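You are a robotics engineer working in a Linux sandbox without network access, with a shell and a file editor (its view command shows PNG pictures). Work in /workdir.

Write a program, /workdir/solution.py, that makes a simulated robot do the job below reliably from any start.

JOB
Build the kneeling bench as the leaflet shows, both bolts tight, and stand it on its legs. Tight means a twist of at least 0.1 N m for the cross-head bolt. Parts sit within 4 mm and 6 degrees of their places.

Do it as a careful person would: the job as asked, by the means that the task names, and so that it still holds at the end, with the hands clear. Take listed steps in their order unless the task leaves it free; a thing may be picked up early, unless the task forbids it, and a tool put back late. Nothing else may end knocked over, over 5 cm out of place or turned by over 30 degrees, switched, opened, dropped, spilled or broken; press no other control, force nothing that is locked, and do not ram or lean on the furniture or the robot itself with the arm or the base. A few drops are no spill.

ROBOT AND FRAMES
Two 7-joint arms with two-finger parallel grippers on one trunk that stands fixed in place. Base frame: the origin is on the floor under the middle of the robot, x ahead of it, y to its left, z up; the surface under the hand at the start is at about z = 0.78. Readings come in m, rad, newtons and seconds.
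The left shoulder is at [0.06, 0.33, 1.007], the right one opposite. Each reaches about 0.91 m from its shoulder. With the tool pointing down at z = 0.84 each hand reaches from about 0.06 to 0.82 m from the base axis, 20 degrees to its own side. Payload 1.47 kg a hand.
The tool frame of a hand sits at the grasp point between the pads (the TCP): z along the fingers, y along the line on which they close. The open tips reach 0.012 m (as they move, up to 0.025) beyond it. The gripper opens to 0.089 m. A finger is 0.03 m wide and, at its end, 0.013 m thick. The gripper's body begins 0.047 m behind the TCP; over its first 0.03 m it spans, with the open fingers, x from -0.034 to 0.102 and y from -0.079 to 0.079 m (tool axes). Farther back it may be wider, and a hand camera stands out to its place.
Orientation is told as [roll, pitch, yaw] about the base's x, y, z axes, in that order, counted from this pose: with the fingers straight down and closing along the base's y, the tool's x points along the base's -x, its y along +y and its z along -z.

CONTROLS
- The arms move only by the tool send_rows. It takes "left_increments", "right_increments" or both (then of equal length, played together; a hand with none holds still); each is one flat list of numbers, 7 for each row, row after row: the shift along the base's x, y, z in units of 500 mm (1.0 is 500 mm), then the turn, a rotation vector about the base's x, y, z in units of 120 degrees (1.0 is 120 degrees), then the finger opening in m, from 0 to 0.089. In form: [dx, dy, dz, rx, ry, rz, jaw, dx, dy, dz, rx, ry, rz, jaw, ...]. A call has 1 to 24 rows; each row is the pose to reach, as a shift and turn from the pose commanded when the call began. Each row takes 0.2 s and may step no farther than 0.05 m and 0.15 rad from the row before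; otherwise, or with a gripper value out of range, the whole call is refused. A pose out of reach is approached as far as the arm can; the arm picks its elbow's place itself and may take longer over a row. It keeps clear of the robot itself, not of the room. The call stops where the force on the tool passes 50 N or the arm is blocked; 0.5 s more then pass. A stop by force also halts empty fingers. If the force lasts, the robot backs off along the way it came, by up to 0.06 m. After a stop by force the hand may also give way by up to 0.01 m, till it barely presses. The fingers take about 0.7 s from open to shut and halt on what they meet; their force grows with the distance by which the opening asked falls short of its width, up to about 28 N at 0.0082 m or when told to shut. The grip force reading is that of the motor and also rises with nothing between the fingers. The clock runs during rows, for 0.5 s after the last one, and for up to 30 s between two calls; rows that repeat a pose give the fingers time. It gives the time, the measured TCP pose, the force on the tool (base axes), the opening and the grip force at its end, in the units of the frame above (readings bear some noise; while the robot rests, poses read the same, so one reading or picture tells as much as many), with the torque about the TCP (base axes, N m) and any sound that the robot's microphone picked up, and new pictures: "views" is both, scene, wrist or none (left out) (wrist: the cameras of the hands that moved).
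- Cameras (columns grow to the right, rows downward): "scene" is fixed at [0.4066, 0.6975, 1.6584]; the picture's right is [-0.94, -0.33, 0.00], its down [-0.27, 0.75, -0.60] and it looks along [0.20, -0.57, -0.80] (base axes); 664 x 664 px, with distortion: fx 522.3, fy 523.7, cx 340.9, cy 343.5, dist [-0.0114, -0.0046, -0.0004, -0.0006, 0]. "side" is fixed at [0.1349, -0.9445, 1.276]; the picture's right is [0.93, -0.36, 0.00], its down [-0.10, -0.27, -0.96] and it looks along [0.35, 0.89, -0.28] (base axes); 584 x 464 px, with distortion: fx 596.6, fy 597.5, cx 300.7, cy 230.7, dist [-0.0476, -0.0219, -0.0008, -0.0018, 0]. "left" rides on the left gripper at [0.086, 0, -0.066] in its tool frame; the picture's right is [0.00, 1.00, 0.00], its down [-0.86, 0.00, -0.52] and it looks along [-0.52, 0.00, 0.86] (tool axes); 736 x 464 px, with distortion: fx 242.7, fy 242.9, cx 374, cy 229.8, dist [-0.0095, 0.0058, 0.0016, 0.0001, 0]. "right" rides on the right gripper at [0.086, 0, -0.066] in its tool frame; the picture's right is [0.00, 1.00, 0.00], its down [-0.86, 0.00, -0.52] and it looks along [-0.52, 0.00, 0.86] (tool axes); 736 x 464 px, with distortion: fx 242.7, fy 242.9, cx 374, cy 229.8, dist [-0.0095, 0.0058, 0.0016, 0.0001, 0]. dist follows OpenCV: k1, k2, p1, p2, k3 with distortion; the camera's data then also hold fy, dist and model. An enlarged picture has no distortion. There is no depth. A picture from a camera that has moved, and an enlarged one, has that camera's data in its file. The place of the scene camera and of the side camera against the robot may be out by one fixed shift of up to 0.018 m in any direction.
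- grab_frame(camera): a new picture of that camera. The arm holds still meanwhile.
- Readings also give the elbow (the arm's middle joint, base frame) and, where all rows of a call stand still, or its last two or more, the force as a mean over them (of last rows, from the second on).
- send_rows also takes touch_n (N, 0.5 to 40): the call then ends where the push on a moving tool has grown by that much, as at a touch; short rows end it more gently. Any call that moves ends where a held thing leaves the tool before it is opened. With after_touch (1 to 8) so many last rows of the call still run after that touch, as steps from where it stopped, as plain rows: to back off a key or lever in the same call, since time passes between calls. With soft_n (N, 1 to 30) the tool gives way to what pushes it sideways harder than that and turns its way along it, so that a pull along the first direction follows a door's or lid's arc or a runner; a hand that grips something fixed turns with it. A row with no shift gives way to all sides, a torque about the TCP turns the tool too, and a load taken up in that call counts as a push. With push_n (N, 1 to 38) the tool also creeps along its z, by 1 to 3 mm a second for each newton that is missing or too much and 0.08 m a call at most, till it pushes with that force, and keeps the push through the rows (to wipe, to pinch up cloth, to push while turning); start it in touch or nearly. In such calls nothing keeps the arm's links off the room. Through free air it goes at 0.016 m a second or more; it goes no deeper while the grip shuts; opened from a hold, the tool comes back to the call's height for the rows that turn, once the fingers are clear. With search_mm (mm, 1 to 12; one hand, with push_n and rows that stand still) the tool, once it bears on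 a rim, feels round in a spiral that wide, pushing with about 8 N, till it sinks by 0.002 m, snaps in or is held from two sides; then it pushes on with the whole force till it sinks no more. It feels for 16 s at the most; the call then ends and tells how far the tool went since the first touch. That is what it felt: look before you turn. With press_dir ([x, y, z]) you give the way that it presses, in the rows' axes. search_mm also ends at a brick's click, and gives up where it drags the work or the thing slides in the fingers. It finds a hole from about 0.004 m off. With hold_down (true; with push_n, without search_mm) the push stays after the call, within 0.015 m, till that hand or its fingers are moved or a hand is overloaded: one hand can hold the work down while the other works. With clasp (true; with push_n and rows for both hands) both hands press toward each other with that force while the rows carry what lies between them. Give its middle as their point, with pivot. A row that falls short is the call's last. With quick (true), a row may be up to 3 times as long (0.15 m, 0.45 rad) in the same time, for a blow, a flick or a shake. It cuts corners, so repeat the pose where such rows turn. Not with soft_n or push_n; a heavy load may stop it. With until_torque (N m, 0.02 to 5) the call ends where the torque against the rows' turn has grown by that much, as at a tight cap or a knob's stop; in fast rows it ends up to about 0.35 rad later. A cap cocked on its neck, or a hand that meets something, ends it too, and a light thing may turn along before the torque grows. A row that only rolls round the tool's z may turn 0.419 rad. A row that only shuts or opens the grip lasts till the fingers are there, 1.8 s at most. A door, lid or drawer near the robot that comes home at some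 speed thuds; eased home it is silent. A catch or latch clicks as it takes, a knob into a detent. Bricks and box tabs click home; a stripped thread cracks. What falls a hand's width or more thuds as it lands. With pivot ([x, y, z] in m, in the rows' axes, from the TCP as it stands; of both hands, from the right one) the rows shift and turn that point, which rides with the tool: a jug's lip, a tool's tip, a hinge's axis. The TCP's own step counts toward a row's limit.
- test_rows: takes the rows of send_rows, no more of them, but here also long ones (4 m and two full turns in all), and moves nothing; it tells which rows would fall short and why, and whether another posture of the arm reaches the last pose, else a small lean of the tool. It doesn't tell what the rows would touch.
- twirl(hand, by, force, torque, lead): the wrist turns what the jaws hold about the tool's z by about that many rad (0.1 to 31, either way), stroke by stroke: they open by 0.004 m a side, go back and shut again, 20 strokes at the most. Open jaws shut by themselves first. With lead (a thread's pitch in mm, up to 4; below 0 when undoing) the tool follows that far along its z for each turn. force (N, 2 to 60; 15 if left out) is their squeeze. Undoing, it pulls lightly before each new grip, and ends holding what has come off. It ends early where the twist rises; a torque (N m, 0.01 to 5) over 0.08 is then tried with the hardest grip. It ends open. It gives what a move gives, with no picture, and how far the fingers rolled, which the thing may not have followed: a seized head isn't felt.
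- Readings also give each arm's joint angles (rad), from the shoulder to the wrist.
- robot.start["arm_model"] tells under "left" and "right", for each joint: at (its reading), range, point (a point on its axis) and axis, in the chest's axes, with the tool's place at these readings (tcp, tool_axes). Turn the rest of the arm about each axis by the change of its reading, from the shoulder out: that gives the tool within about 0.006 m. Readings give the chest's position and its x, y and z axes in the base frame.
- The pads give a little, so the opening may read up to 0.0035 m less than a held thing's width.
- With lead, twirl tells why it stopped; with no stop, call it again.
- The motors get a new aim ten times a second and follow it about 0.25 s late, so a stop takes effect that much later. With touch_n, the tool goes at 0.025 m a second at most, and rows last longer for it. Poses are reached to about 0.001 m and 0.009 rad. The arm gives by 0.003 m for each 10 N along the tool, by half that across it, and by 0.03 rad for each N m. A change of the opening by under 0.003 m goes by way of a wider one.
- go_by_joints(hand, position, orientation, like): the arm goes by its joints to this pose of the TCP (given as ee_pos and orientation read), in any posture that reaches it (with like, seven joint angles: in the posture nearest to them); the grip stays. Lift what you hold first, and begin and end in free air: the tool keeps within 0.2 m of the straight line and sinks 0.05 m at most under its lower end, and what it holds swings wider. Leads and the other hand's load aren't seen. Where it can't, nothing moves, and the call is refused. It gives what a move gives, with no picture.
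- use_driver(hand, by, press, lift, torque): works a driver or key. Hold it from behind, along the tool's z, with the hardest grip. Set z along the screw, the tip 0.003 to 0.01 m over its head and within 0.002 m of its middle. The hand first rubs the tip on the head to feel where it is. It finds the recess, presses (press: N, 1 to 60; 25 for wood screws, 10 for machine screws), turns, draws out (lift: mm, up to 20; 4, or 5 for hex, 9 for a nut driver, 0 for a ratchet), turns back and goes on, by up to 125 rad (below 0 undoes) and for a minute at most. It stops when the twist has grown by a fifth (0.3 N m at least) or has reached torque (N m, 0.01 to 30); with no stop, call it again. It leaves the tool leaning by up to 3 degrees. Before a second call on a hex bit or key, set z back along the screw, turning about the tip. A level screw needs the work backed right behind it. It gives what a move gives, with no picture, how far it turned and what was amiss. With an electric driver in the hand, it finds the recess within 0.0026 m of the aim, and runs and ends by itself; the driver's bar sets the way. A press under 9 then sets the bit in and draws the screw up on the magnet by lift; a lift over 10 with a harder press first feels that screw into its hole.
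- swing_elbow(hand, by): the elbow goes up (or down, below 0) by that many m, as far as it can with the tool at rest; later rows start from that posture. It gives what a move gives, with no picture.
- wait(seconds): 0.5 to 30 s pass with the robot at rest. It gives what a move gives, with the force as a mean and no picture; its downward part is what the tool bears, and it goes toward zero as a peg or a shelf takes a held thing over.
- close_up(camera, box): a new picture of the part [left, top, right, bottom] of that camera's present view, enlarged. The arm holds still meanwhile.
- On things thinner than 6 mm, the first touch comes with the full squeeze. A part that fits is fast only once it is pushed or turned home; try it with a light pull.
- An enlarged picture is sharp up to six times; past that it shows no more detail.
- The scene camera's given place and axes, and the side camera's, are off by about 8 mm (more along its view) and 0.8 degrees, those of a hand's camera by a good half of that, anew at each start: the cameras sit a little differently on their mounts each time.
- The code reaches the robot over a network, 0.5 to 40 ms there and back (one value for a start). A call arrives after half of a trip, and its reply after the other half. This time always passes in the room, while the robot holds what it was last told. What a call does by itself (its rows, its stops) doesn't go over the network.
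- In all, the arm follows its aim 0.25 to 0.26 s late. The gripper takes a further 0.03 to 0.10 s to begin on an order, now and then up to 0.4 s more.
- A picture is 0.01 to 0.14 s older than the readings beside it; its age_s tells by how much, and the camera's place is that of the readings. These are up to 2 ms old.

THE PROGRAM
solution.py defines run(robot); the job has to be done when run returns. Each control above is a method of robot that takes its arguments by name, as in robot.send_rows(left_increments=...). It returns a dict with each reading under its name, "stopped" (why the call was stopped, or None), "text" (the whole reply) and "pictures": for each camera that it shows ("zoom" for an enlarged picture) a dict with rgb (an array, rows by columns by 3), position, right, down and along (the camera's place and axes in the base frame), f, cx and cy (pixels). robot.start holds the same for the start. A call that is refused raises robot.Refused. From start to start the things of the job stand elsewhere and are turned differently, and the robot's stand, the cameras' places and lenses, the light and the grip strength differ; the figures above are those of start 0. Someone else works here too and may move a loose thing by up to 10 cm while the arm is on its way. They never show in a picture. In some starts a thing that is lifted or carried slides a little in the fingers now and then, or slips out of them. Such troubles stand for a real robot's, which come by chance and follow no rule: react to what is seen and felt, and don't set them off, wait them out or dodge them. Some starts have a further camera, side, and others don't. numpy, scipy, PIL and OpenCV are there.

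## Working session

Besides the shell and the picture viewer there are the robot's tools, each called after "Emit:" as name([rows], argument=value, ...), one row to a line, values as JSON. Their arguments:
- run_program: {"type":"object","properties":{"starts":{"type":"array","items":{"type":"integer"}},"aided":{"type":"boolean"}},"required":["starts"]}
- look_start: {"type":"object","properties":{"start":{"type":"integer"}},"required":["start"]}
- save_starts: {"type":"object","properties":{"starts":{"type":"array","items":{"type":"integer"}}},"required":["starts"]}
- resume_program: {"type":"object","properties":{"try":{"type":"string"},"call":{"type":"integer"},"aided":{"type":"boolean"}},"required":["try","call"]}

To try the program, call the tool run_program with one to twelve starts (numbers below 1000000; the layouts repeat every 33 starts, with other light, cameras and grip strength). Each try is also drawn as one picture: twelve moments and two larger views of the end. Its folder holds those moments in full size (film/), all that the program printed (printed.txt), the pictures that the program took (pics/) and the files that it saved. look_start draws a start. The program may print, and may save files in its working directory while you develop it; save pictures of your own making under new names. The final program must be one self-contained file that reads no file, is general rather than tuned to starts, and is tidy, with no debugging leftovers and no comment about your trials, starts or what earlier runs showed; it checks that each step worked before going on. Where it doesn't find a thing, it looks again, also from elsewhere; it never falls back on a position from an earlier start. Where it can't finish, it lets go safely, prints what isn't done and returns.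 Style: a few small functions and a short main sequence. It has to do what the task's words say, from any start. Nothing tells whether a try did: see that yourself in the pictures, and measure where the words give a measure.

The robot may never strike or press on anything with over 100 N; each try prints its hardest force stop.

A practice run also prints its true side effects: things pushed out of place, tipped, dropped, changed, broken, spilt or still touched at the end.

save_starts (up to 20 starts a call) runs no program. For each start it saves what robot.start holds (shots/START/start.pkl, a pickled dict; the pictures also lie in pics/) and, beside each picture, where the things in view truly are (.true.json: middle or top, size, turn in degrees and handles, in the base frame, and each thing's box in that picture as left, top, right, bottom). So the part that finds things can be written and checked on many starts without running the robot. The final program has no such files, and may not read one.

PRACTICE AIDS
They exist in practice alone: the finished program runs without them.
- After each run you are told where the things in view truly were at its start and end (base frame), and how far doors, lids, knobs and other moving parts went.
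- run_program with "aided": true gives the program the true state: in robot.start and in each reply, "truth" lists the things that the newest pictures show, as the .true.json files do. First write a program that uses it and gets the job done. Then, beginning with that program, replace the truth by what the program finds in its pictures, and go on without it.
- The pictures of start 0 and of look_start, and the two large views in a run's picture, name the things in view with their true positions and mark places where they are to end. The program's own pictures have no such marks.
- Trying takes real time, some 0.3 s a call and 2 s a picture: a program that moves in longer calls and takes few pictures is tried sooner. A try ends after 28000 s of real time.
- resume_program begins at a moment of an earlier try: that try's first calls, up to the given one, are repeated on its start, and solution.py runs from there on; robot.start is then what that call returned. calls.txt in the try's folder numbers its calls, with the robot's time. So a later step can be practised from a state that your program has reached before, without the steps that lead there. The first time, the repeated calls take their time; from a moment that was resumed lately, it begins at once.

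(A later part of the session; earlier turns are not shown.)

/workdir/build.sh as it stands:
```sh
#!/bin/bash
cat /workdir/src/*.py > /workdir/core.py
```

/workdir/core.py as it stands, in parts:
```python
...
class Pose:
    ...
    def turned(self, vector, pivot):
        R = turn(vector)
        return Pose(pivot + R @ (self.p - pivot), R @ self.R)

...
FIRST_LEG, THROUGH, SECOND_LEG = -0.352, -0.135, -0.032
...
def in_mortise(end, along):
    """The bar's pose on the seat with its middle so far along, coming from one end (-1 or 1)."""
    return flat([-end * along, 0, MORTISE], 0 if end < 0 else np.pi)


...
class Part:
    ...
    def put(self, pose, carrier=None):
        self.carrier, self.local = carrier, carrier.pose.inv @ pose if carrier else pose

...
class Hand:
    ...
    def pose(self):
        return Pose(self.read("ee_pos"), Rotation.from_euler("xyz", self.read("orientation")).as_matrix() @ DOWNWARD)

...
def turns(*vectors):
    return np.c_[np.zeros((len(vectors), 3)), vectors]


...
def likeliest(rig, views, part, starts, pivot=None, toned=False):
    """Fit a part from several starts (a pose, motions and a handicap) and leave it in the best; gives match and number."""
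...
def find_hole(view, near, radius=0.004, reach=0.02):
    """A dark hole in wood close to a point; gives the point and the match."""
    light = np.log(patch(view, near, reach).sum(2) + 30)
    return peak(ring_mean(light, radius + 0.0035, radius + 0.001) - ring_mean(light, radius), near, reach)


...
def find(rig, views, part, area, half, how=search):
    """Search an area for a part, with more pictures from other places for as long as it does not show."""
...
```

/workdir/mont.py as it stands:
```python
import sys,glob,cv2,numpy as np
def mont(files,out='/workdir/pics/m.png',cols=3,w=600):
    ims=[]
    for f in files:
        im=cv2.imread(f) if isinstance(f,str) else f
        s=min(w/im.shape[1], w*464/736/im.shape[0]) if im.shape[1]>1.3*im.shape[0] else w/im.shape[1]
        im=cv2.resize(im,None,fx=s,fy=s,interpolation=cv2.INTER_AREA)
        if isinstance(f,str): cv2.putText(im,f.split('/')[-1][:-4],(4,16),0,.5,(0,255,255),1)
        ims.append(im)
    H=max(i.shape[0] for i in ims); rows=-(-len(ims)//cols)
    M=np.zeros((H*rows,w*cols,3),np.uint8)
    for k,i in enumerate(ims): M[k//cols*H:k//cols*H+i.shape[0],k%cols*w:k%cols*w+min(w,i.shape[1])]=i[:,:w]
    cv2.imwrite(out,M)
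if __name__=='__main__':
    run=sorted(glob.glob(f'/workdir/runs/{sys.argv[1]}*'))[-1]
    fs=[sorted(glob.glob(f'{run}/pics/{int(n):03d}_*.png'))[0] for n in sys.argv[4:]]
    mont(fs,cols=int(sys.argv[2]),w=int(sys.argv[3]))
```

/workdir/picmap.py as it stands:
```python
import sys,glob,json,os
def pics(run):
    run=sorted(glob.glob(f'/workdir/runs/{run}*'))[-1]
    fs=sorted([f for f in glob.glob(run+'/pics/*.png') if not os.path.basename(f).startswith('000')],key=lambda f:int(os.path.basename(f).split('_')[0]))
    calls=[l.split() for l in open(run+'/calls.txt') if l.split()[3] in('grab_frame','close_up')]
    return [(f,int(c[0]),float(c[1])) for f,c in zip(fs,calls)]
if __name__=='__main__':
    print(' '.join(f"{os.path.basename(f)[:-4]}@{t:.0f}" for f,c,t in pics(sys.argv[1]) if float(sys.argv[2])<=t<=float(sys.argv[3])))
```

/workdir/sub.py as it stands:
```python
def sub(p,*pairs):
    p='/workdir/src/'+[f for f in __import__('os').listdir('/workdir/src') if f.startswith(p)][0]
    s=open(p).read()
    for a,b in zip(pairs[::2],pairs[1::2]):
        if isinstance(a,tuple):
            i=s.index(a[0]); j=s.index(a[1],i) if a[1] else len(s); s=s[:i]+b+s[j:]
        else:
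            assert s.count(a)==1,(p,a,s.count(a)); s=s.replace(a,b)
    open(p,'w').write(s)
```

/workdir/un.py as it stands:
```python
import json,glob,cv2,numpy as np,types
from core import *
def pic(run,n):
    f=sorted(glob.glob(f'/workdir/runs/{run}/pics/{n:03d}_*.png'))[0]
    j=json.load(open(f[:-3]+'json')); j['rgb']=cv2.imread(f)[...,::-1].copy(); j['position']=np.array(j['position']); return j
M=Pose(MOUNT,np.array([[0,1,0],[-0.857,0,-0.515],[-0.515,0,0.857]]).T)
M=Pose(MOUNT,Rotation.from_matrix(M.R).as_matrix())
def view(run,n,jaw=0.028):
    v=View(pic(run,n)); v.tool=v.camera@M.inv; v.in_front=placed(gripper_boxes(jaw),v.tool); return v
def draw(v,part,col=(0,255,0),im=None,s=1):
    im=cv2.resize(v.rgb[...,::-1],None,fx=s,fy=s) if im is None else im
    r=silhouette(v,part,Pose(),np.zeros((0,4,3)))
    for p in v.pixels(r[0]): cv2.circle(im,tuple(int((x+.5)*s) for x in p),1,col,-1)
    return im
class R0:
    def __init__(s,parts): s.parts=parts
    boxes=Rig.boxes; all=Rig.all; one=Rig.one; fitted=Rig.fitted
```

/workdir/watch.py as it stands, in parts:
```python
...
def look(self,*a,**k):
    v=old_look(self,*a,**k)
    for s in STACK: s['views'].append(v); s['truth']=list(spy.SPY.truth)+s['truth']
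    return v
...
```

```bash
cd /workdir && sed -n 250,275p runs/048_start137/log.txt | cut -c1-260; echo; sed -n 296,330p runs/047_start106/log.txt | cut -c1-260; python - <<'E'
import glob
for r in ['048_start137','047_start106','049_start171']:
    r='/workdir/runs/'+r
    L=[l.split() for l in open(r+'/calls.txt')]
    T=[float(l[1]) for l in L]; K=[l[3][0] for l in L]
    s=''.join(K); i=-1
    while True:
        i=s.find('sccsccscc',i+1)
        if i<0: break
        print(r[-7:],i,T[i], ' '.join('%.1f'%(T[j]-T[j-1]) for j in range(i+9,min(i+32,len(L)))))
E
```

```text
594 883.7      l {'touch_n': 5} [0.4166, 0.3516, 1.0006] F [-0.3, -0.7, 0.7] M [0.0, 0.02, -0.02] jaw 0.0272 stopped in row 3 (left hand): touch; the commanded pose now 
597 887.1      l {'touch_n': 3.5} [0.4181, 0.3557, 1.0007] F [-0.3, 0.2, 0.7] M [0.0, 0.01, 0.04] jaw 0.0272 stopped in row 6 (left hand): touch; the commanded pose now 
598 888.2      l {'touch_n': 5} [0.4177, 0.3559, 1.0008] F [0.3, -1.2, 1.2] M [-0.04, 0.05, 0.02] jaw 0.0272 stopped in row 3 (left hand): touch; the commanded pose now 
602 892.2      l {'touch_n': 3.5} [0.4121, 0.3542, 1.0006] F [0.9, -0.4, 0.3] M [0.0, -0.03, 0.0] jaw 0.0272 stopped in row 6 (left hand): touch; the commanded pose now 
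603 893.3      l {'touch_n': 5} [0.4122, 0.3541, 1.0007] F [0.1, 0.5, 0.6] M [0.02, 0.05, -0.03] jaw 0.0272 stopped in row 3 (left hand): touch; the commanded pose now 
606 896.5      l {'touch_n': 3.5} [0.4197, 0.3543, 1.0009] F [-0.6, -0.5, -1.3] M [-0.03, -0.02, -0.02] jaw 0.0272 stopped in row 6 (left hand): touch; the commanded pose now 
607 897.6      l {'touch_n': 5} [0.42, 0.3542, 1.0008] F [-0.4, 0.0, 0.9] M [0.03, 0.03, -0.01] jaw 0.0272 stopped in row 3 (left hand): touch; the commanded pose now 
611 901.7      l {'touch_n': 3.5} [0.4159, 0.3498, 1.0008] F [-0.3, 0.9, -0.2] M [0.0, -0.02, 0.0] jaw 0.0272 stopped in row 6 (left hand): touch; the commanded pose now 
612 902.9      l {'touch_n': 5} [0.4158, 0.35, 1.0008] F [-0.2, -0.2, 0.0] M [-0.09, 0.0, 0.0] jaw 0.0272 stopped in row 3 (left hand): touch; the commanded pose now 
616 906.9      l {'touch_n': 3.5} [0.4142, 0.358, 1.0006] F [-0.6, 0.7, 0.7] M [0.0, 0.0, -0.01] jaw 0.0272 stopped in row 6 (left hand): touch; the commanded pose now 
617 908.0      l {'touch_n': 5} [0.4147, 0.3579, 1.0006] F [0.3, 0.4, 1.3] M [-0.02, 0.04, -0.01] jaw 0.0272 stopped in row 3 (left hand): touch; the commanded pose now 
618 908.9 insert left [0.4147 0.3578 1.0081] lean 0.18 roll -0.1 q7 -0.1 jaw 0.0272
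618 908.9 put_driver_back
618 908.9 PRINT Trouble with tightening the bolts: the driver does not go in
618 908.9 ['run', 'tighten', 'put_driver_back', 'insert']
618 908.9 back_away left [0.4147 0.3578 1.0081] lean 0.18 roll -0.1 q7 -0.1 jaw 0.0272
618 908.9 back_away right [ 0.3037 -0.5469  1.1511] lean 0.00 roll -0.3 q7 0.7 jaw 0.0241
618 908.9 recover
620 908.9 #56 held driver moved 14.0 err [3.6 0.4 9.5] yaw -1.2/-1.0 tilt 6.7/9 q [0.6, 0.6] max 0.67 
623 910.7 #57 held driver moved 13.3 err [-1.8  0.1 -3.6] yaw -1.1/-1.0 tilt 5.6/3 q [0.62, 0.63] max 0.65 
632 915.4 #58 bit driver moved 6.3 err [ 4.  -0.3 -3.6] yaw -1.1/-1.0 tilt 0.6/3 q [0.63] max 0.63 
633 917.6      l {'touch_n': 7.0} [0.4162, 0.3538, 1.0095] F [-0.5, 0.3, -0.5] M [-0.01, -0.02, 0.03] jaw 0.0272
635 920.1      l {'touch_n': 3.5} [0.4162, 0.3544, 0.9977] F [0.7, -0.6, -0.7] M [-0.02, -0.01, 0.03] jaw 0.0272
636 923.1      l {'touch_n': 5} [0.417, 0.3539, 0.9543] F [2.3, 0.2, -1.2] M [-0.01, 0.1, 0.02] jaw 0.0272 stopped in row 12 (left hand): touch; the commanded pose now
639 927.1      l {'touch_n': 3.5} [0.4161, 0.3531, 0.9981] F [0.1, 0.8, -1.8] M [-0.01, 0.01, 0.0] jaw 0.0272
640 930.1      l {'touch_n': 5} [0.4166, 0.3532, 0.9514] F [0.9, 0.1, -3.3] M [0.0, 0.23, -0.02] jaw 0.0272 stopped in row 12 (left hand): touch; the commanded pose now

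720 1051.6      l {'touch_n': 3.5} [0.6372, 0.4934, 1.0272] F [-0.1, 1.1, -0.1] M [-0.01, -0.01, 0.0] jaw 0.0275
721 1054.6      l {'touch_n': 5} [0.6368, 0.4939, 0.9825] F [-0.4, -0.3, -0.7] M [0.08, -0.36, -0.01] jaw 0.0275 stopped in row 13 (left hand): touch; the commanded pose now
725 1059.4      l {'touch_n': 3.5} [0.6444, 0.4935, 1.0269] F [0.6, 0.6, -0.9] M [0.02, -0.03, 0.0] jaw 0.0275
726 1060.6      l {'touch_n': 5} [0.6443, 0.4935, 1.0269] F [0.0, 0.1, -0.9] M [0.01, 0.01, 0.01] jaw 0.0275 stopped in row 3 (left hand): touch; the commanded pose now 
729 1063.8      l {'touch_n': 3.5} [0.6408, 0.489, 1.0267] F [-0.3, 0.8, -0.4] M [0.03, -0.02, 0.0] jaw 0.0275
730 1064.9      l {'touch_n': 5} [0.6407, 0.489, 1.0267] F [0.6, 0.4, 0.3] M [0.02, 0.02, 0.0] jaw 0.0275 stopped in row 3 (left hand): touch; the commanded pose now 
733 1068.1      l {'touch_n': 3.5} [0.6428, 0.4979, 1.0311] F [0.4, -1.3, -0.2] M [-0.01, -0.01, 0.02] jaw 0.0275 stopped in row 6 (left hand): touch; the commanded pose now 
734 1068.9 insert left [0.6423 0.4976 1.0366] lean 0.04 roll -0.3 q7 -0.3 jaw 0.0275
734 1068.9 put_driver_back
734 1068.9 PRINT Trouble with tightening the bolts: the driver does not go in
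734 1068.9 ['run', 'tighten', 'put_driver_back', 'insert']
734 1068.9 back_away left [0.6423 0.4976 1.0366] lean 0.04 roll -0.3 q7 -0.3 jaw 0.0275
734 1068.9 back_away right [ 0.2997 -0.5084  1.1521] lean 0.00 roll -0.4 q7 1.1 jaw 0.0466
734 1068.9 recover
736 1068.9 #74 held driver moved 11.7 err [ 0.5 -1.6 -0.4] yaw 1.8/2.0 tilt 8.1/2 q [0.33, 0.49] max 0.6 
739 1071.1 #75 held driver moved 0.0 err [-0.  -1.5 -0.5] yaw 16.5/16.0 tilt 0.3/10 q [0.54, 0.49] max 0.54 
745 1076.2 #76 bit driver moved 12.4 err [-0.2 -1.6 -0.1] yaw 16.5/16.0 tilt 0.3/10 q [0.32] max 0.32 
746 1078.7      l {'touch_n': 7.0} [0.6411, 0.4971, 1.0329] F [0.0, -0.4, -1.1] M [0.02, 0.01, 0.02] jaw 0.0275
747 1080.4      l {'touch_n': 3.5} [0.6418, 0.4965, 1.0287] F [-0.1, 1.2, -0.2] M [0.02, -0.01, 0.03] jaw 0.0275 stopped in row 6 (left hand): touch; the commanded pose now 
750 1083.7      l {'touch_n': 3.5} [0.641, 0.4973, 1.0286] F [0.2, 0.5, -0.1] M [0.0, -0.01, -0.01] jaw 0.0275 stopped in row 6 (left hand): touch; the commanded pose now 
754 1087.4      l {'touch_n': 3.5} [0.6395, 0.4955, 1.0285] F [0.3, 0.8, -0.1] M [-0.01, 0.03, -0.02] jaw 0.0275 stopped in row 5 (left hand): touch; the commanded pose now 
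758 1091.3      l {'touch_n': 3.5} [0.6437, 0.4969, 1.0283] F [-0.9, -0.8, 1.0] M [0.03, 0.04, 0.0] jaw 0.0275 stopped in row 6 (left hand): touch; the commanded pose now 
762 1095.0      l {'touch_n': 3.5} [0.6419, 0.4951, 1.0286] F [1.1, 0.7, 0.8] M [0.03, 0.01, -0.02] jaw 0.0275 stopped in row 5 (left hand): touch; the commanded pose now 
766 1098.7      l {'touch_n': 3.5} [0.6421, 0.4987, 1.0286] F [-0.4, 0.8, 0.1] M [0.03, 0.03, -0.03] jaw 0.0275 stopped in row 5 (left hand): touch; the commanded pose now 
770 1102.5      l {'touch_n': 3.5} [0.6386, 0.4954, 1.0286] F [-0.2, 0.4, 0.2] M [0.02, -0.02, -0.01] jaw 0.0275 stopped in row 5 (left hand): touch; the commanded pose now 
774 1106.1      l {'touch_n': 3.5} [0.6407, 0.4978, 1.0284] F [-0.9, -1.6, 0.6] M [0.04, 0.05, -0.04] jaw 0.0275 stopped in row 5 (left hand): touch; the commanded pose now 
778 1110.1      l {'touch_n': 3.5} [0.6449, 0.4945, 1.0286] F [-0.2, -0.5, 0.1] M [0.0, -0.01, 0.01] jaw 0.0275 stopped in row 6 (left hand): touch; the commanded pose now 
782 1113.8      l {'touch_n': 3.5} [0.6427, 0.5007, 1.0285] F [-0.1, -0.3, -0.1] M [0.01, -0.04, 0.0] jaw 0.0275 stopped in row 5 (left hand): touch; the commanded pose now 
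786 1117.6      l {'touch_n': 3.5} [0.638, 0.496, 1.0284] F [-0.4, -0.7, -0.3] M [-0.07, 0.08, -0.02] jaw 0.0275 stopped in row 5 (left hand): touch; the commanded pose now 
790 1121.4      l {'touch_n': 3.5} [0.6455, 0.4957, 1.0284] F [-0.4, 0.0, -0.2] M [0.02, 0.05, 0.05] jaw 0.0275 stopped in row 5 (left hand): touch; the commanded pose now 
794 1125.2      l {'touch_n': 3.5} [0.6419, 0.4934, 1.0287] F [0.3, -0.7, -0.3] M [-0.02, 0.03, -0.01] jaw 0.0275 stopped in row 6 (left hand): touch; the commanded pose now 
798 1129.0      l {'touch_n': 3.5} [0.6415, 0.5024, 1.0286] F [-0.7, -0.8, 0.2] M [0.01, 0.02, 0.02] jaw 0.0275 stopped in row 6 (left hand): touch; the commanded pose now 
799 1129.9 insert left [0.6415 0.5025 1.0323] lean 0.11 roll -0.0 q7 -0.0 jaw 0.0275
799 1129.9 put_driver_back
799 1129.9 PRINT Trouble with tightening the bolts: the driver does not go in
tart137 357 516.3 1.1 2.5 3.1 0.9 3.4 0.7 0.7 2.6 3.1 0.7 3.4 0.7 0.7 2.6 3.1 0.9 3.3 0.7 2.6 3.1 0.9 3.3 0.8
tart137 453 676.6 1.2 0.7 2.5 3.2 0.7 3.4 0.7 0.7 2.6 3.1 0.7 3.4 0.7 2.5 3.2 0.7 3.3 0.8 0.7 2.5 3.2 0.9 3.3
tart137 545 835.7 2.7 0.7 1.9 1.1 0.7 0.7 1.8 1.1 0.8 0.7 2.0 1.2 0.7 0.8 0.7 2.0 1.1 0.7 0.8 0.7 1.8 1.2 0.7
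tart137 623 912.5 2.1 0.8 1.7 3.0 1.5 0.7 1.8 3.0 1.5 0.7 0.8 1.7 2.9 1.5 0.8 0.7 1.7 3.4 0.9 1.7 0.1 0.0 2.2
tart171 360 518.1 1.0 0.7 2.5 3.2 0.7 3.3 2.6 3.1 0.7 3.3 0.8 2.5 3.1 0.7 3.5 0.8 2.5 3.1 1.5 3.3 0.7 2.5 3.1
tart171 463 707.2 0.9 0.7 4.1 1.6 1.7 1.7 0.1 0.2 0.0 1.9 1.7 0.9 0.9 1.0 0.0 0.0 1.8 0.0 0.0 1.1 0.0 0.0 1.1
tart171 485 727.6 1.1 2.1 1.3 1.3 1.3 1.4 1.3 1.5 0.9 2.0 1.0 0.9 0.0 0.1 2.6 1.8 0.0 0.3 0.0 1.7 2.0 0.9 0.9
tart171 517 758.0 0.9 0.7 0.7 2.5 3.2 0.7 3.3 0.7 0.7 2.6 3.1 0.7 3.3 0.7 2.6 3.1 0.9 3.3 0.8 0.7 2.5 3.2 0.7
tart171 611 916.2 2.8 0.7 0.7 1.8 1.8 0.9 0.8 0.8 1.7 1.8 0.9 0.8 0.7 1.7 1.9 0.9 0.7 0.7 1.8 1.0 0.7 0.8 0.7
tart171 687 991.3 2.7 0.8 1.1 0.8 1.2 0.7 0.7 1.3 0.7 0.7 1.2 0.7 0.8 1.2 0.7 0.7 0.7 1.2 0.8 0.7 1.2 0.7 0.7
tart171 751 1047.3 3.0 1.7 2.3 1.1 0.7 0.7 1.8 2.3 0.9 0.7 0.8 1.3 0.8 0.7 0.7 1.7 2.4 0.9 0.7 0.8 1.7 1.3 0.7
tart171 828 1129.4 3.1 0.7 1.7 2.4 0.9 0.7 0.7 1.8 2.5 1.5 0.7 0.7 1.8 2.4 1.5 0.7 0.7 1.9 2.7 1.6 0.7 0.7 1.7
tart171 903 1218.3 2.8 0.7 0.7 1.8 2.4 1.5 0.7 0.7 1.7 2.6 1.5 0.7 0.7 1.8 2.2 0.9 0.8 1.4 0.8 0.8 0.7 1.8 2.5
tart171 975 1298.5 2.8 0.7 1.8 2.5 1.5 0.7 0.7 1.8 2.5 1.5 0.7 0.7 1.8 2.1 0.9 0.8 0.7 1.4 0.7 0.7 0.8 1.7 2.5
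tart171 1048 1378.6 2.4 0.7 1.5 0.7 1.4 0.8 0.7 0.7 1.5 0.7 0.7 1.4 0.7 0.8 1.4 0.7 0.7 1.5 0.7 0.7 1.5 0.7 0.7
tart171 1110 1436.8 3.1 0.7 1.7 2.7 1.5 0.7 1.8 2.8 1.5 0.7 0.7 1.7 3.1 1.5 0.7 0.7 1.9 2.3 1.6 0.7 0.7 1.7 2.6
```

```bash
cd /workdir && cat > t_y.py <<'E'
from un import *
from mont import mont
run='054_start23'; ims=[]
def ground(v,px,z):
    d=v.camera.R@np.r_[(np.array(px)-v.centre)/v.f,1]; return v.camera.p+d*(z-v.camera.p[2])/d[2]
for n,px in ((707,(365,-10)),(787,(367,22)),(868,(363,14))):
    v=view(run,n); print(n,ground(v,px,.85).round(4),v.f, v.camera.p)
    im=v.rgb[:200,200:540,::-1].copy(); im=np.clip(im*2.0,0,255).astype(np.uint8); cv2.circle(im,(px[0]-200,px[1]),2,(0,255,0),-1); ims.append(im)
for n in (604,605,607,608):
    v=view(run,n); print(n,find_hole(v,np.array([.469,.557,.85]),0.005))
mont(ims,cols=3,w=560)
E
OMP_NUM_THREADS=1 python t_y.py
```

```text
707 [0.4717 0.5572 0.85  ] [695.8 695.8] [0.5518 0.4914 0.9107]
787 [0.4725 0.5576 0.85  ] [683. 683.] [0.5536 0.4939 0.9048]
868 [0.4726 0.5574 0.85  ] [662.8 662.8] [0.5508 0.4921 0.8984]
604 (array([0.46982507, 0.55482416, 0.85      ]), np.float32(0.8731308))
605 (array([0.46936425, 0.55455875, 0.85      ]), np.float32(1.2041159))
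607 (array([0.46840539, 0.55423613, 0.85      ]), np.float32(0.68121195))
608 (array([0.4679819 , 0.55395817, 0.85      ]), np.float32(0.96418333))
```

View /workdir/pics/m.png

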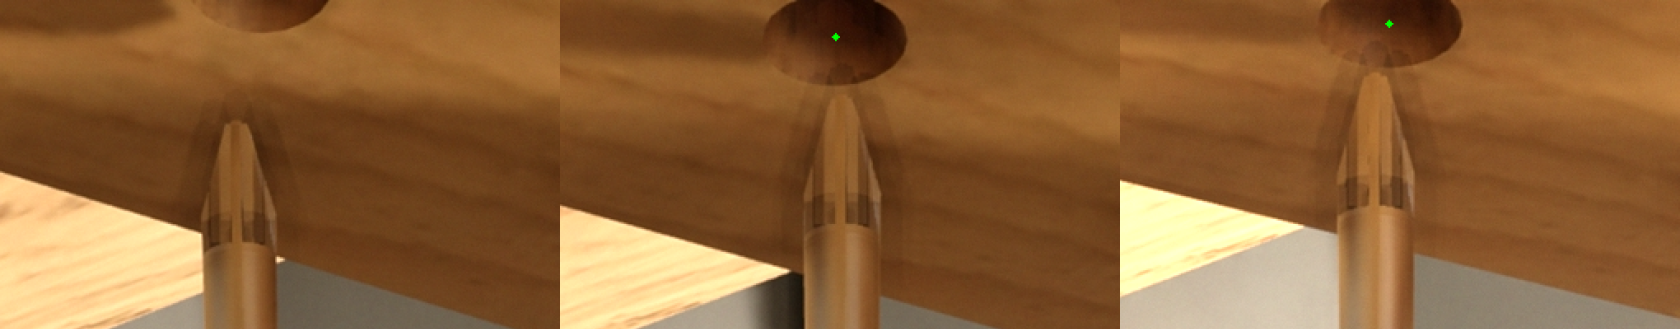

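```bash
cd /workdir && grep -H " insert .*lean \(0\.[6-9]\|1\.\).*jaw 0.02[5-9]" runs/0[345]*/log.txt | cut -c1-170 | tail -20
```

```text
runs/046_start85/log.txt:424 633.0 insert right [ 0.8017 -0.1109  0.9532] lean 0.67 roll -2.2 q7 1.9 jaw 0.0272
runs/046_start85/log.txt:467 686.3 insert right [ 0.8003 -0.1131  0.9535] lean 0.70 roll -2.5 q7 2.1 jaw 0.027
runs/053_start250/log.txt:584 977.7 insert right [ 0.8011 -0.1118  0.9458] lean 0.73 roll -2.2 q7 1.8 jaw 0.0267
```

```bash
cd /workdir; python picmap.py 054_start30 215 400; sed -n '/^def bar_grips/,/^def lying_grips/p' src/g_steps.py; cat hooks.py | head -60; cat spy.py | sed -n 1,200p | grep -n "def \|^[A-Z]" 
```

```text
187_left@216 188_zoom@216 196_left@225 197_zoom@225 203_left@237 204_zoom@237 206_left@238 207_zoom@238 211_left@253 212_zoom@253 213_zoom@253 214_zoom@253 217_left@260 218_zoom@260 226_left@268 227_zoom@268 234_left@286 235_left@286 236_zoom@286 241_left@293 242_zoom@293 250_left@302 251_zoom@302 260_left@322 261_zoom@322 276_left@344 277_zoom@344 278_zoom@345 279_zoom@345 282_left@346 283_zoom@346 284_zoom@347 285_zoom@347 287_left@348 288_zoom@348 289_zoom@348 290_zoom@349 292_left@350 293_zoom@350 294_zoom@350 295_zoom@350 297_left@352 298_zoom@352 299_zoom@352 300_zoom@352 303_left@354 304_zoom@354 305_zoom@354 306_zoom@355 308_left@356 309_zoom@356 310_zoom@356 311_zoom@356 313_left@358 314_zoom@358 315_zoom@358 316_zoom@358 318_left@360 319_zoom@360 320_zoom@360 321_zoom@360
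def bar_grips(offsets, sides, leans):
    grips = [pinch(np.array([offset, 0, -0.0055]), side, lean, 0.036, 0.046)
             for offset in offsets for side in sides for lean in leans]
    return [grip._replace(cost=grip.cost + 30 * abs(grip.pose.p[0] - offsets[0])) for grip in grips]


TAIL_GRIPS = bar_grips([-0.1], [np.pi], [-0.18])


def slide_bar(hand, end, along):
    """Push the held bar along its mortise, with a new start wherever it rubs."""
    for _ in range(4):
        if not hand.move(hand.rig.seat.pose @ in_mortise(end, along) @ hand.held.local.inv, 0.025, touch_n=2.5):
            return


def leave_bar(hand, end):
    seat = hand.rig.seat
    let_go(hand, seat.pose @ bar_rests(end, -end * (seat.pose.inv @ hand.held.pose.p)[0]), seat, UP * 0.06)
    inspect(hand, BAR)


def thread_bar(hand, end, touching):
    """Feel the held bar's nose into the mortise that it is about to touch."""
    entered = hand.rig.seat.pose @ in_mortise(end, touching + 0.014)
    sight_held(hand)
    insert(hand, entered, entered.x, 0.014, around(0.003 * UP, 0.003 * entered.y, 5), 2.5, 2.5)


def lay_flat(rig, bar):
    """Tip a bar that stands on its edge so far that it sinks onto its face as the fingers draw away."""
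    grips = [pinch(np.array([along, 0, 0.004]), yaw, lean, 0.018, 0.03, frame=Pose(R=ON_EDGE.T))
             for along in (0, 0.04, -0.04) for yaw in (0, np.pi) for lean in (0, 0.3, -0.3)]
    tipped = lambda: [[(pose + UP * 0.003).turned(side * 0.6 * pose.x, pose.p)]
                      for pose in bar.alike(bar.pose) for side in (-1, 1)]
    plan = approach(rig, bar, lambda: choose(rig, bar, grips, 0.06, tipped()), 0.06)
    close_on(plan.hand, bar, plan.grip)
    plan.hand.move(plan.ways[1][0] @ plan.grip.pose)
    let_go(plan.hand, bar.pose, None, -0.06 * plan.hand.pose.z)
    locate(rig, bar)


def start_bar(rig):
    """Push the bar through the first leg; if no hand can do that at once, lay it across the seat first."""
    seat, bar = rig.seat, rig.one(BAR)
    if abs(bar.pose.z[2]) < 0.5:
        return lay_flat(rig, bar)

    def plan_for(source=None):
        lanes = [[seat.pose @ in_mortise(end, along) for along in (FIRST_LEG - 0.02, THROUGH)] for end in (-1, 1)]
        return choose(rig, bar, TAIL_GRIPS, 0.06, [lane for lane in lanes if crowding(rig, bar, lane[0]) < np.inf],
                      source=source)

    if plan_for().cost > (1e3 if bar.carrier else 8):
        relay(rig, bar, bar_grips((0, -0.04, -0.08, -0.11, -0.135), (0, np.pi), (0, 0.2, -0.2, 0.35)),
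              [flat([0, y, 0.009], yaw) for y in (0.025, 0.045) for yaw in (0.85, 1.0, 1.15, np.pi / 2, -1.0)], plan_for)
    plan = pick(rig, bar, plan_for, 0.06, 0.025)
    hand, end = plan.hand, np.sign((seat.pose.inv @ plan.ways[1][0]).p[0])
    travel(hand, plan.ways[1][0] @ bar.local.inv)
    thread_bar(hand, end, FIRST_LEG)
    slide_bar(hand, end, THROUGH)
    leave_bar(hand, end)


def draw_bar(rig):
    """One stroke that brings the threaded bar nearer to its place, by a grip between the legs where there is room."""
    seat, bar = rig.seat, rig.one(BAR)
    if bar.local.p[0] * bar.local.x[0] > 0.01:
        bar.put(bar.alike(bar.pose)[1], seat)
    end = -np.sign(bar.local.x[0])
    along = -end * bar.local.p[0]
    goal = min(along + 0.118, 0.0 if along > THROUGH - 0.005 else SECOND_LEG - 0.01)
    middle = -(along + goal) / 2
    grips = bar_grips([middle + 0.026], [np.pi], [0]) + bar_grips([middle - 0.026], [0], [0])
    if along < THROUGH - 0.04:
        goal, grips = THROUGH, TAIL_GRIPS
    plan = approach(rig, bar, lambda: choose(rig, bar, grips, 0.06, [[seat.pose @ in_mortise(end, goal)]]), 0.06)
    hand = plan.hand
    close_on(hand, bar, plan.grip)
    hand.settle(seat.pose @ in_mortise(end, along) @ bar.local.inv)
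    if along < SECOND_LEG + 0.004 < goal:
        slide_bar(hand, end, SECOND_LEG - 0.008)
        thread_bar(hand, end, SECOND_LEG)
    slide_bar(hand, end, goal)
    if goal == 0 and length(bar.pose.p - seat.pose @ in_mortise(end, goal).p) < 0.004:
        hand.settle(seat.pose @ bar_rests(end, goal) @ bar.local.inv + UP * 0.0005)
    leave_bar(hand, end)


def fit_bar(rig):
    """The bar goes through both legs until its holes lie over the inserts."""
    bar = rig.one(BAR)
    for _ in range(8):
        holes = np.sort(bar.local @ BAR_HOLES, axis=0) - INSERTS
        if rig.fitted(BOLT) or (bar.fitted and np.abs(holes[:, 0]).max() < 0.0012 and np.abs(holes[:, 1]).max() < 0.002):
            return
        (draw_bar if bar.fitted else start_bar)(rig)
    raise Trouble("the bar's holes do not come over the inserts")


# ---------------------------------------------------------------- the bolts

def lying_grips(height, below, leans, width, jaw):
import watch,spy,core,builtins,glob,os,re,random
from spy import *
START=int(re.search(r'start(\d+)',os.getcwd()).group(1)) if '/runs/' in os.getcwd() else 0
def quick_start(rig):
    f=[f for f in sorted(glob.glob(f'/workdir/runs/*_start{START}/rec/*survey*')) if os.getcwd() not in f][-1]
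    for hand in rig.hands: hand.move(hand.drawn_in(hand.pose.at_height(max(hand.pose.p[2], 1.1))))
    set_state(rig,pickle.load(open(f,'rb'))['after'])
    if rig.driver_home is None:
        d=rig.one(DRIVER); rig.driver_home=d.pose
        if not rig.all(SHAFT): rig.parts.append(Part(SHAFT,d.pose)); rig.one(SHAFT).put(d.pose,d)
    for h in rig.hands:
        h.jaw=OPEN
        for k in range(3): h.look()
def use_quick_start():
    if not [f for f in glob.glob(f'/workdir/runs/*_start{START}/rec/*survey*') if os.getcwd() not in f]: return
    def get_ready(rig):
        if rig.driver_home is None: quick_start(rig)
    core.STEPS=(('finding',get_ready),)+core.STEPS[1:]
def drop(hand,poses):
    """opens the fingers during the last rows"""
    hand.follow(poses[:-2]); hand.jaw=hand.wide; hand.follow(poses[-2:]); hand.rig.call('wait',seconds=1.); hand.jaw=0; hand.follow([hand.pose])
def measure_twist(rig):
    hd=rig.one(HAND_DRIVER); bolts=rig.all(BOLT)
    plan=choose(rig,hd,[pinch(UP*.135,0,l,.027,.05) for l in (0,)],.075,*[upright_ways(b,flat(b.pose.p),.03) for b in bolts[:1]])
    if plan.hand is None: bolts=bolts[::-1]; plan=choose(rig,hd,[pinch(UP*.135,0,0,.027,.05)],.075,*[upright_ways(b,flat(b.pose.p),.03) for b in bolts[:1]])
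    h=plan.hand; h.jaw=.05; hd.put(plan.ways[0][0]); travel(h,hd.pose@plan.grip.pose+UP*.075); h.look()
    T=lambda n:[t for t in spy.SPY.truth if t['name']==n]
    hd.put(Pose(at_height(T('cross screwdriver')[0]['centre'],DRIVER_TIP),hd.pose.R)); home=hd.pose
    close_on(h,hd,plan.grip); h.shift(UP*.085)
    for b in bolts:
        goal=flat(b.pose.p+UP*.03,heading(plan.ways[1][0].x))
        if strain(h,[goal@hd.local.inv],.05,h.obstacles(hd))==np.inf: continue
        travel(h,goal@hd.local.inv); h.look()
        tb=true_of(b); td=T('cross screwdriver')[0]
        h.settle(h.pose+(at_height(np.subtract(tb['centre'],td['centre']),0)-UP*.022)); h.shift(-UP*.02,.02,touch_n=3); out=[]; y0=tb['yaw']; a0=tool_yaw(h.pose)
        m0=None
        for k in range(22):
            h.follow([h.pose.turned(-UP*.03*(j+1),h.pose.p) for j in range(4)],push_n=18); r=rig.reading; h.look(); m=r[h.side+'_moment'][2]; d=(y0-true_of(b)['yaw'])%360
            log('tw',np.degrees(wrap(a0-tool_yaw(h.pose))).round(),d,r[h.side+'_moment'],h.pose.p[2]); out.append(f"{d:.0f}/{m:.2f}")
            if 12<d<180: break
        builtins.print('twist bolt deg/Nm',*out[-5:])
        h.shift(UP*.035,.04)
    raise watch.Abort()
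    travel(h,(home+UP*.08)@hd.local.inv); h.settle((home+UP*.07)@hd.local.inv); h.move(home@hd.local.inv,.025,touch_n=4); let_go(h,home,None,UP*.075)
def with_twist():
    S=list(core.STEPS); done=[]
    def step(rig):
        if not done:
            done.append(1)
            try: measure_twist(rig)
            except (AttributeError,TypeError,IndexError) as e: builtins.print('twist hook',repr(e))
    S.insert(5,('twist',step)); core.STEPS=tuple(S)
def collect(rig):
    rnd=random.Random(START); seat=rig.seat
    def one(part,grips,rise,lift,places):
        ways=[w for p in places for w in upright_ways(part,seat.pose@p,.04)]
        plan=choose(rig,part,grips,rise,ways)
        if plan.hand is None: return log('no plan',part.kind.name)
        h=plan.hand; part.put(plan.ways[0][0]); h.jaw=plan.grip.jaw; travel(h,part.pose@plan.grip.pose+UP*rise); h.look()
        t=true_of(part); part.put(part.pose+at_height(t['centre']-part.pose@CENTRE[part.kind.name],0))
7:LOG=open('log.txt','w') if '/runs/' in os.getcwd() else sys.stdout
8:NAMES={'seat':'bench seat','leg':'bench leg','locking bar':'locking bar','bolt':'cross-head bolt','electric driver':'electric cross screwdriver','driver':'cross screwdriver'}
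9:CENTRE={'seat':[0,0,-.01],'leg':[0,0,.087],'locking bar':[0,0,0],'bolt':[0,0,-.0195],'electric driver':[0,0,.153],'driver':[0,0,.095]}
11:    def __init__(s,robot):
13:    def __getattr__(s,name):
15:        def call(**kw):
27:SPY=None
28:def log(*a): print(f'{SPY.n:3d} {SPY.t:5.1f}' if SPY else '',*a,file=LOG,flush=True)
29:def true_of(part,truth=None):
33:def miss(part,truth=None):
35:def err(part,truth=None):
38:def state(rig):
44:def pack(v):
49:def record(kind,rig,hand,part,views,before=None,truth=None,**extra):
53:def trace(*names):
55:        def wrap_(f,name=name):
56:            def g(*a,**k):
61:def run(robot):
68:KINDS={k.name:k for k in vars(core).values() if isinstance(k,Kind)}
69:KINDS['hand driver']=DRIVER; KINDS['bit']=SHAFT
70:def set_state(rig,st):
82:def resume(robot,rec,which='after'):
```

```bash
cd /workdir && python - <<'E'
import cv2
im=cv2.imread('/workdir/runs/054_start30/film.png'); cv2.imwrite('/workdir/pics/m2.png',im[400:])
E
```

```text
(no output)
```

View /workdir/pics/m2.png

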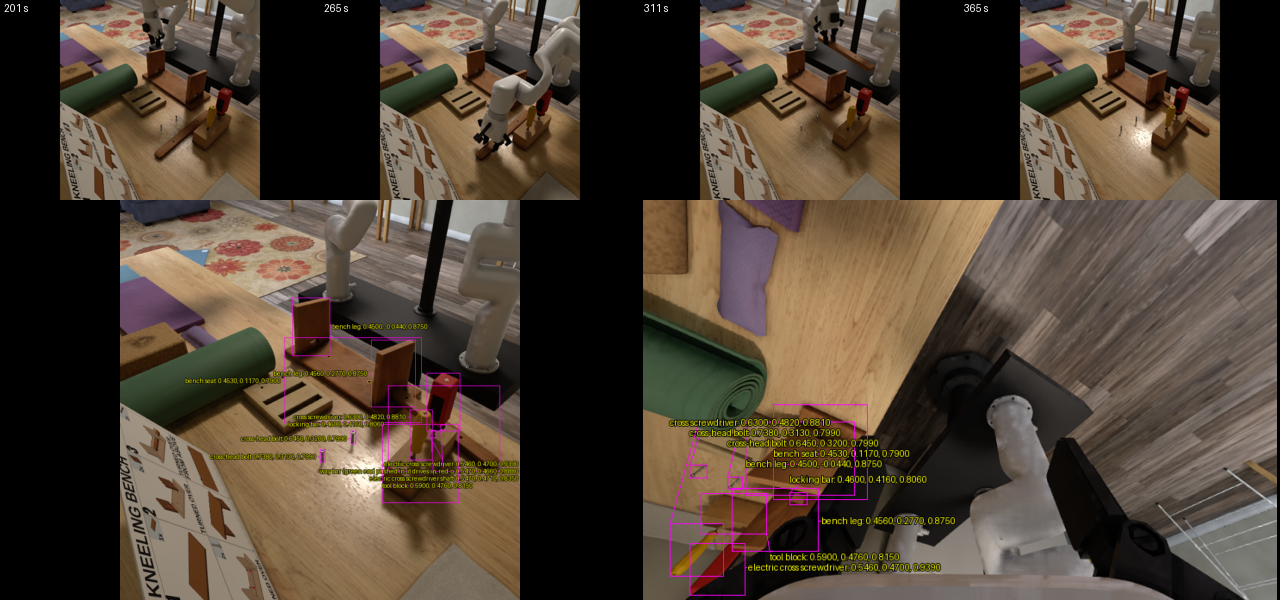

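```bash
cd /workdir && python - <<'E'
from sub import sub
sub('g','''        lanes = [[seat.pose @ in_mortise(end, along) for along in (FIRST_LEG - 0.02, THROUGH)] for end in (-1, 1)]
''','''        lanes = [[seat.pose @ in_mortise(end, along) for along in np.linspace(FIRST_LEG - 0.02, THROUGH, 6)] for end in (-1, 1)]
''')
sub('f','''        driver.put(shaft.pose, hand)
    shaft.put(driver.pose, driver)
    return of_target
''','''        driver.put(shaft.pose, hand)
    sight_handle(hand)
    shaft.put(driver.pose, driver)
    return of_target
''','''def sight_tip(hand, target):''','''def sight_handle(hand):
    """With the held driver's tip known, see its slant: the round handle may have rolled across the pads."""
    driver, before, across = hand.held, hand.held.pose, hand.pose.y
    starts = [(before.turned(across * pitch, before.p), turns(across * 0.02), abs(pitch) / 2) for pitch in (0, 0.04, -0.04, 0.08, -0.08)]
    if likeliest(hand.rig, [hand.look()], driver, starts, before.p, toned=True)[0] < 0.35:
        driver.put(before, hand)


def sight_tip(hand, target):''')
E
./build.sh; cat recs.py; sed -n 1,66p spy.py; sed -n 70,100p watch.py; cat fake.py | head -50
```

```text
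"""offline access to recorded views"""
import glob,pickle,cv2,numpy as np,core
from core import *
import spy
def unpack(d):
    v=View.__new__(View); v.__dict__.update(d); v.rgb=cv2.imdecode(d['rgb'],1); v.mounted=Pose(*d['mounted']); v.camera=Pose(*d['camera']); return v
class Still:
    def __init__(s): s.start=pickle.load(open('/workdir/shots/0/start.pkl','rb'))
_still=Still()
def load(f,after=False):
    r=pickle.load(open(f,'rb')); rig=Rig(_still); st=r['after' if after else 'state']; rig.reading=st['reading']; spy.set_state(rig,st)
    r['views']=[unpack(v) for v in r['views']]; r['rig']=rig; r['hand']=r['side'] and rig.hands[r['side']=='right']; r['part']=r['part'] and rig.parts[r['part']]; r['file']=f
    return r
def files(pat,runs='02[78]'): return sorted(glob.glob(f'/workdir/runs/{runs}'+('' if 'start' in runs else '*')+f'/rec/*{pat}*'))
_load=load
def load(f,after=False):
    r=_load(f,after); h=r['hand']
    for v in r['views']:
        v.rig=r['rig']
        if not hasattr(v,'in_front'):
            if h is not None and r['kind']!='cal': v.in_front=h.boxes(h.pose,h.opening)
            else:
                P=v.mounted@r['rig'].hands[0].mount.inv; v.in_front=placed(gripper_boxes(OPEN),P)
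    return r
def draw(view,parts,motion=Pose(),col=(0,255,255),im=None,up=1):
    if im is None: im=cv2.resize(view.rgb[...,::-1],None,fx=up,fy=up,interpolation=cv2.INTER_CUBIC)
    for part in parts:
        o=[p.boxes for p in view.rig.parts[1:] if p not in parts]+[np.zeros((0,4,3))]
        P,_=silhouette(view,part,motion,np.concatenate(o))
        for q in view.pixels(P): cv2.circle(im,tuple(np.round((q+.5)*up-.5).astype(int)),1,col,-1)
    return im
def terr(r,pose=None):
    part=r['part']; pose=pose or part.pose; c=pose@spy.CENTRE[part.kind.name]
    T=[t for t in r['truth'] if t['name']==spy.NAMES[part.kind.name]]
    t=min(T,key=lambda t:length(np.array(t['centre'])-c)); per=180/max(1,part.kind.turns/2)
    return (c-t['centre'])*1000,(np.degrees(heading(pose.x))-t['yaw']+per/2)%per-per/2,t
np.set_printoptions(precision=2,suppress=True,linewidth=200)
"""development wrapper: logs calls, keeps the truth, records what the perception saw"""
import os,sys,pickle,time,copy,traceback
import numpy as np, cv2
import core
from core import *
np.set_printoptions(precision=4,suppress=True,linewidth=220)
LOG=open('log.txt','w') if '/runs/' in os.getcwd() else sys.stdout
NAMES={'seat':'bench seat','leg':'bench leg','locking bar':'locking bar','bolt':'cross-head bolt','electric driver':'electric cross screwdriver','driver':'cross screwdriver'}
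CENTRE={'seat':[0,0,-.01],'leg':[0,0,.087],'locking bar':[0,0,0],'bolt':[0,0,-.0195],'electric driver':[0,0,.153],'driver':[0,0,.095]}
class Spy:
    def __init__(s,robot):
        s._r=robot; s.start=robot.start; s.truth=robot.start.get('truth',[]); s.all=list(s.truth); s.n=0; s.t=0; s.Refused=robot.Refused; s.views=[]; s.k=0
    def __getattr__(s,name):
        f=getattr(s._r,name)
        def call(**kw):
            r=f(**kw); s.n+=1; s.t=r.get('time_s',s.t)
            if r.get('pictures'): s.truth=r.get('truth',[]); s.all+=s.truth
            if name=='send_rows':
                h='left' if 'left_increments' in kw else 'right'
                ex=[l[:150] for l in r['text'].split('\n') if not l.startswith(('left_','right_','chest','time_s','left joints','right joints','stops so far','truth','hardest press'))]
                ex=[l.replace("the force on the tool changed by as much as was asked",'touch')[:60] if 'as much as was' in l else l for l in ex]
                if ex or 'touch_n' in kw:
                    log('    ',h[0],{k:v for k,v in kw.items() if 'incr' not in k and k!='press_dir'},r[h+'_ee_pos'],'F',r.get(h+'_mean force',r[h+'_force']),'M',r[h+'_moment'],'jaw',r[h+'_opening'],*ex)
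            if name=='test_rows' and 'every row' not in r['text']: log('     test',r['text'][:170].replace('\n',' '))
            return r
        return call
SPY=None
def log(*a): print(f'{SPY.n:3d} {SPY.t:5.1f}' if SPY else '',*a,file=LOG,flush=True)
def true_of(part,truth=None):
    c=part.pose@CENTRE[part.kind.name]
    T=[t for t in (SPY.truth if truth is None else truth) if t['name']==NAMES[part.kind.name]]
    return min(T,key=lambda t:length(np.array(t['centre'])-c),default=None)
def miss(part,truth=None):
    t=true_of(part,truth); return None if t is None else (part.pose@CENTRE[part.kind.name]-t['centre'])*1000
def err(part,truth=None):
    t=true_of(part,truth)
    return 'unseen' if t is None else f"err {np.round(miss(part,truth),1)} yaw {np.degrees(heading(part.pose.x)):.1f}/{t['yaw']} tilt {np.degrees(np.arccos(min(1,part.pose.z[2]))):.1f}/{t['tilt']}"
def state(rig):
    idx=lambda c: None if c is None else c.side if isinstance(c,Hand) else rig.parts.index(c)
    P=lambda q: q and (q.p,q.R)
    return dict(parts=[(p.kind.name,p.local.p,p.local.R,idx(p.carrier)) for p in rig.parts],lost=[p.lost for p in rig.parts],
                reading={k:v for k,v in rig.reading.items() if k not in('pictures','truth','text','arm_model')},tight=[idx(p) for p in rig.tight],
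                hands={h.side:(h.fix.copy(),h.jaw) for h in rig.hands},wide=[h.wide for h in rig.hands],front=P(rig.front),home=P(rig.driver_home))
def pack(v):
    d=dict(v.__dict__); d={k:d[k] for k in('rgb','mounted','f','centre','dist','size','camera','in_front')}
    d['rgb']=cv2.imencode('.png',d['rgb'],[cv2.IMWRITE_PNG_COMPRESSION,1])[1]
    for k in('mounted','camera'): d[k]=(d[k].p,d[k].R)
    return d
def record(kind,rig,hand,part,views,before=None,truth=None,**extra):
    os.makedirs('rec',exist_ok=True); SPY.k+=1
    pickle.dump(dict(kind=kind,side=hand and hand.side,part=part and rig.parts.index(part),views=[pack(v) for v in views],state=before or state(rig),after=state(rig),truth=SPY.truth if truth is None else truth,call=SPY.n,**extra),
                open(f"rec/{SPY.k:03d}_{kind}_{part.kind.name.split()[-1] if part else ''}.pkl",'wb'))
def trace(*names):
    for name in names:
        def wrap_(f,name=name):
            def g(*a,**k):
                try: return f(*a,**k)
                finally: log(name,*[x.side if isinstance(x,Hand) else x.kind.name for x in a if isinstance(x,(Hand,Part))],*[f'{x.pose.p} lean {np.arccos(min(1,-x.pose.z[2])):.2f} roll {x.roll(x.pose):.1f} q7 {x.read("joint angles")[6]:.1f} jaw {x.opening}' for x in a[:1] if isinstance(x,Hand)])
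            return g
        setattr(core,name,wrap_(getattr(core,name)))
def run(robot):
    global SPY
    SPY=Spy(robot); t=time.time()
    try: core.run(SPY); log('END')
    except BaseException as e:
        log('FAIL',traceback.format_exc()[-1500:]); print('FAIL',repr(e),[f.name for f in traceback.extract_tb(e.__traceback__)][2:])
def screw_(h,b,*a):
    log('SCREW from',err(b),err(h.held)); r=old_screw(h,b,*a); h.look(); log('SCREW',r,err(b),err(h.held)); t=true_of(b); builtins.print('screw',r,t and t['centre'][2],end='; ')
    return r
core.screw=screw_
"""kinematic dry run of the planner on saved layouts"""
import sys,pickle,time,traceback
import numpy as np, core
from core import *
from lay import things
from scipy.spatial.transform import Rotation as Ro
def from_truth(t):
    n=t['name']; c=np.array(t['centre']); y=np.radians(t.get('yaw',0))
    if n=='bench seat':
        y=y if np.sin(y)>0 else y+np.pi
        return Part(SEAT,flat(at_height(c,SEAT_TOP),y))
    if n=='bench leg': return Part(LEG,flat(at_height(c,LEG_FOOT),y+np.pi))
    if n=='locking bar': return Part(BAR,flat(at_height(c,TABLE+.009),y))
    if n=='cross-head bolt': return Part(BOLT,flat(at_height(c,TABLE+.039),0))
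    if n=='electric cross screwdriver': return Part(POWER_DRIVER,flat(at_height(c,DRIVER_TIP),y))
    if n=='cross screwdriver': return Part(DRIVER,flat(at_height(c,DRIVER_TIP),y))
    if n=='tool block': return Part(TOOL_BLOCK,flat(at_height(c,TABLE),y))
    if n=='leg holder': return Part(HOLDER,flat(at_height(c,TABLE),y))
def complete(parts):
    k=lambda K:[p for p in parts if p.kind is K]
    seat=k(SEAT)[0].pose
    if not k(POWER_DRIVER): parts+= [Part(POWER_DRIVER,(seat@flat([.36,0,0])).at_height(DRIVER_TIP)),Part(DRIVER,(seat@flat([.36,-.083,0])).at_height(DRIVER_TIP))]
    if not k(TOOL_BLOCK):
        a,b=k(POWER_DRIVER)[0].pose.p,k(DRIVER)[0].pose.p; parts.append(Part(TOOL_BLOCK,flat(at_height((a+b)/2,TABLE),heading(b-a))))
    if not k(HOLDER):
        a,b=sorted(k(LEG),key=lambda l:-(l.pose.p@seat.x)); d=unit(b.pose.p-a.pose.p); parts.append(Part(HOLDER,flat(at_height(a.pose.p+.06*d,TABLE),heading(d))))
    return parts
class Fake:
    def __init__(s,n):
        s.start=pickle.load(open(f'shots/{n}/start.pkl','rb')); s.r=dict(s.start); s.t=0; s.calls=0; s.trace=[]
    def send_rows(s,touch_n=None,until_torque=None,push_n=None,press_dir=None,**kw):
        for h in s.rig.hands:
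            inc=kw.get(h.side+'_increments')
            if inc is None: continue
            inc=np.reshape(inc,(-1,7)); assert len(inc)<=24
            P=h.pose; prev=P
            for r in inc:
                Q=Pose(P.p+r[:3]*.5,turn(r[3:6]*np.radians(120))@P.R)
                assert length(Q.p-prev.p)<=.05 and length(turn_vector(Q.R@prev.R.T))<=(.419 if length(Q.p-prev.p)<.002 and length(Q.z-prev.z)<.03 else .15),('step',length(Q.p-prev.p)); prev=Q
                assert h.spare_reach(Q)>-.003,('reach',h.side,Q.p)
                s.trace.append((h.side,Q))
            s.r=dict(s.r); s.r[h.side+'_ee_pos']=list(Q.p); s.r[h.side+'_orientation']=list(Ro.from_matrix(Q.R@DOWNWARD).as_euler('xyz'))
            s.r[h.side+'_opening']=r[6] if r[6]>0 else s.width
            q=list(s.r[h.side+'_joint angles']); q[6]=h.sign*h.roll(Q); s.r[h.side+'_joint angles']=q
            s.t+=len(inc)*.2+.5; s.calls+=1
        s.r['stopped']=None; s.r['text']=''
        return s.r
    def test_rows(s,**kw): return {'text':'every row is in reach'}
def surveyed(n):
    import glob,spy
```

Emit:
save_starts(starts=[20,21,22,23,24,25,26,27,28,29,30,31])

```text
shots/20: start.pkl, pics/000_scene.true.json, pics/000_right.true.json, pics/000_left.true.json, pics/000_side.true.json
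shots/21: start.pkl, pics/000_scene.true.json, pics/000_right.true.json, pics/000_left.true.json, pics/000_side.true.json
shots/22: start.pkl, pics/000_scene.true.json, pics/000_right.true.json, pics/000_left.true.json, pics/000_side.true.json
shots/23: start.pkl, pics/000_scene.true.json, pics/000_right.true.json, pics/000_left.true.json, pics/000_side.true.json
shots/24: start.pkl, pics/000_scene.true.json, pics/000_right.true.json, pics/000_left.true.json, pics/000_side.true.json
shots/25: start.pkl, pics/000_scene.true.json, pics/000_right.true.json, pics/000_left.true.json, pics/000_side.true.json
shots/26: start.pkl, pics/000_scene.true.json, pics/000_right.true.json, pics/000_left.true.json, pics/000_side.true.json
shots/27: start.pkl, pics/000_scene.true.json, pics/000_right.true.json, pics/000_left.true.json, pics/000_side.true.json
shots/28: start.pkl, pics/000_scene.true.json, pics/000_right.true.json, pics/000_left.true.json, pics/000_side.true.json
shots/29: start.pkl, pics/000_scene.true.json, pics/000_right.true.json, pics/000_left.true.json, pics/000_side.true.json
shots/30: start.pkl, pics/000_scene.true.json, pics/000_right.true.json, pics/000_left.true.json, pics/000_side.true.json
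shots/31: start.pkl, pics/000_scene.true.json, pics/000_right.true.json, pics/000_left.true.json, pics/000_side.true.json
```

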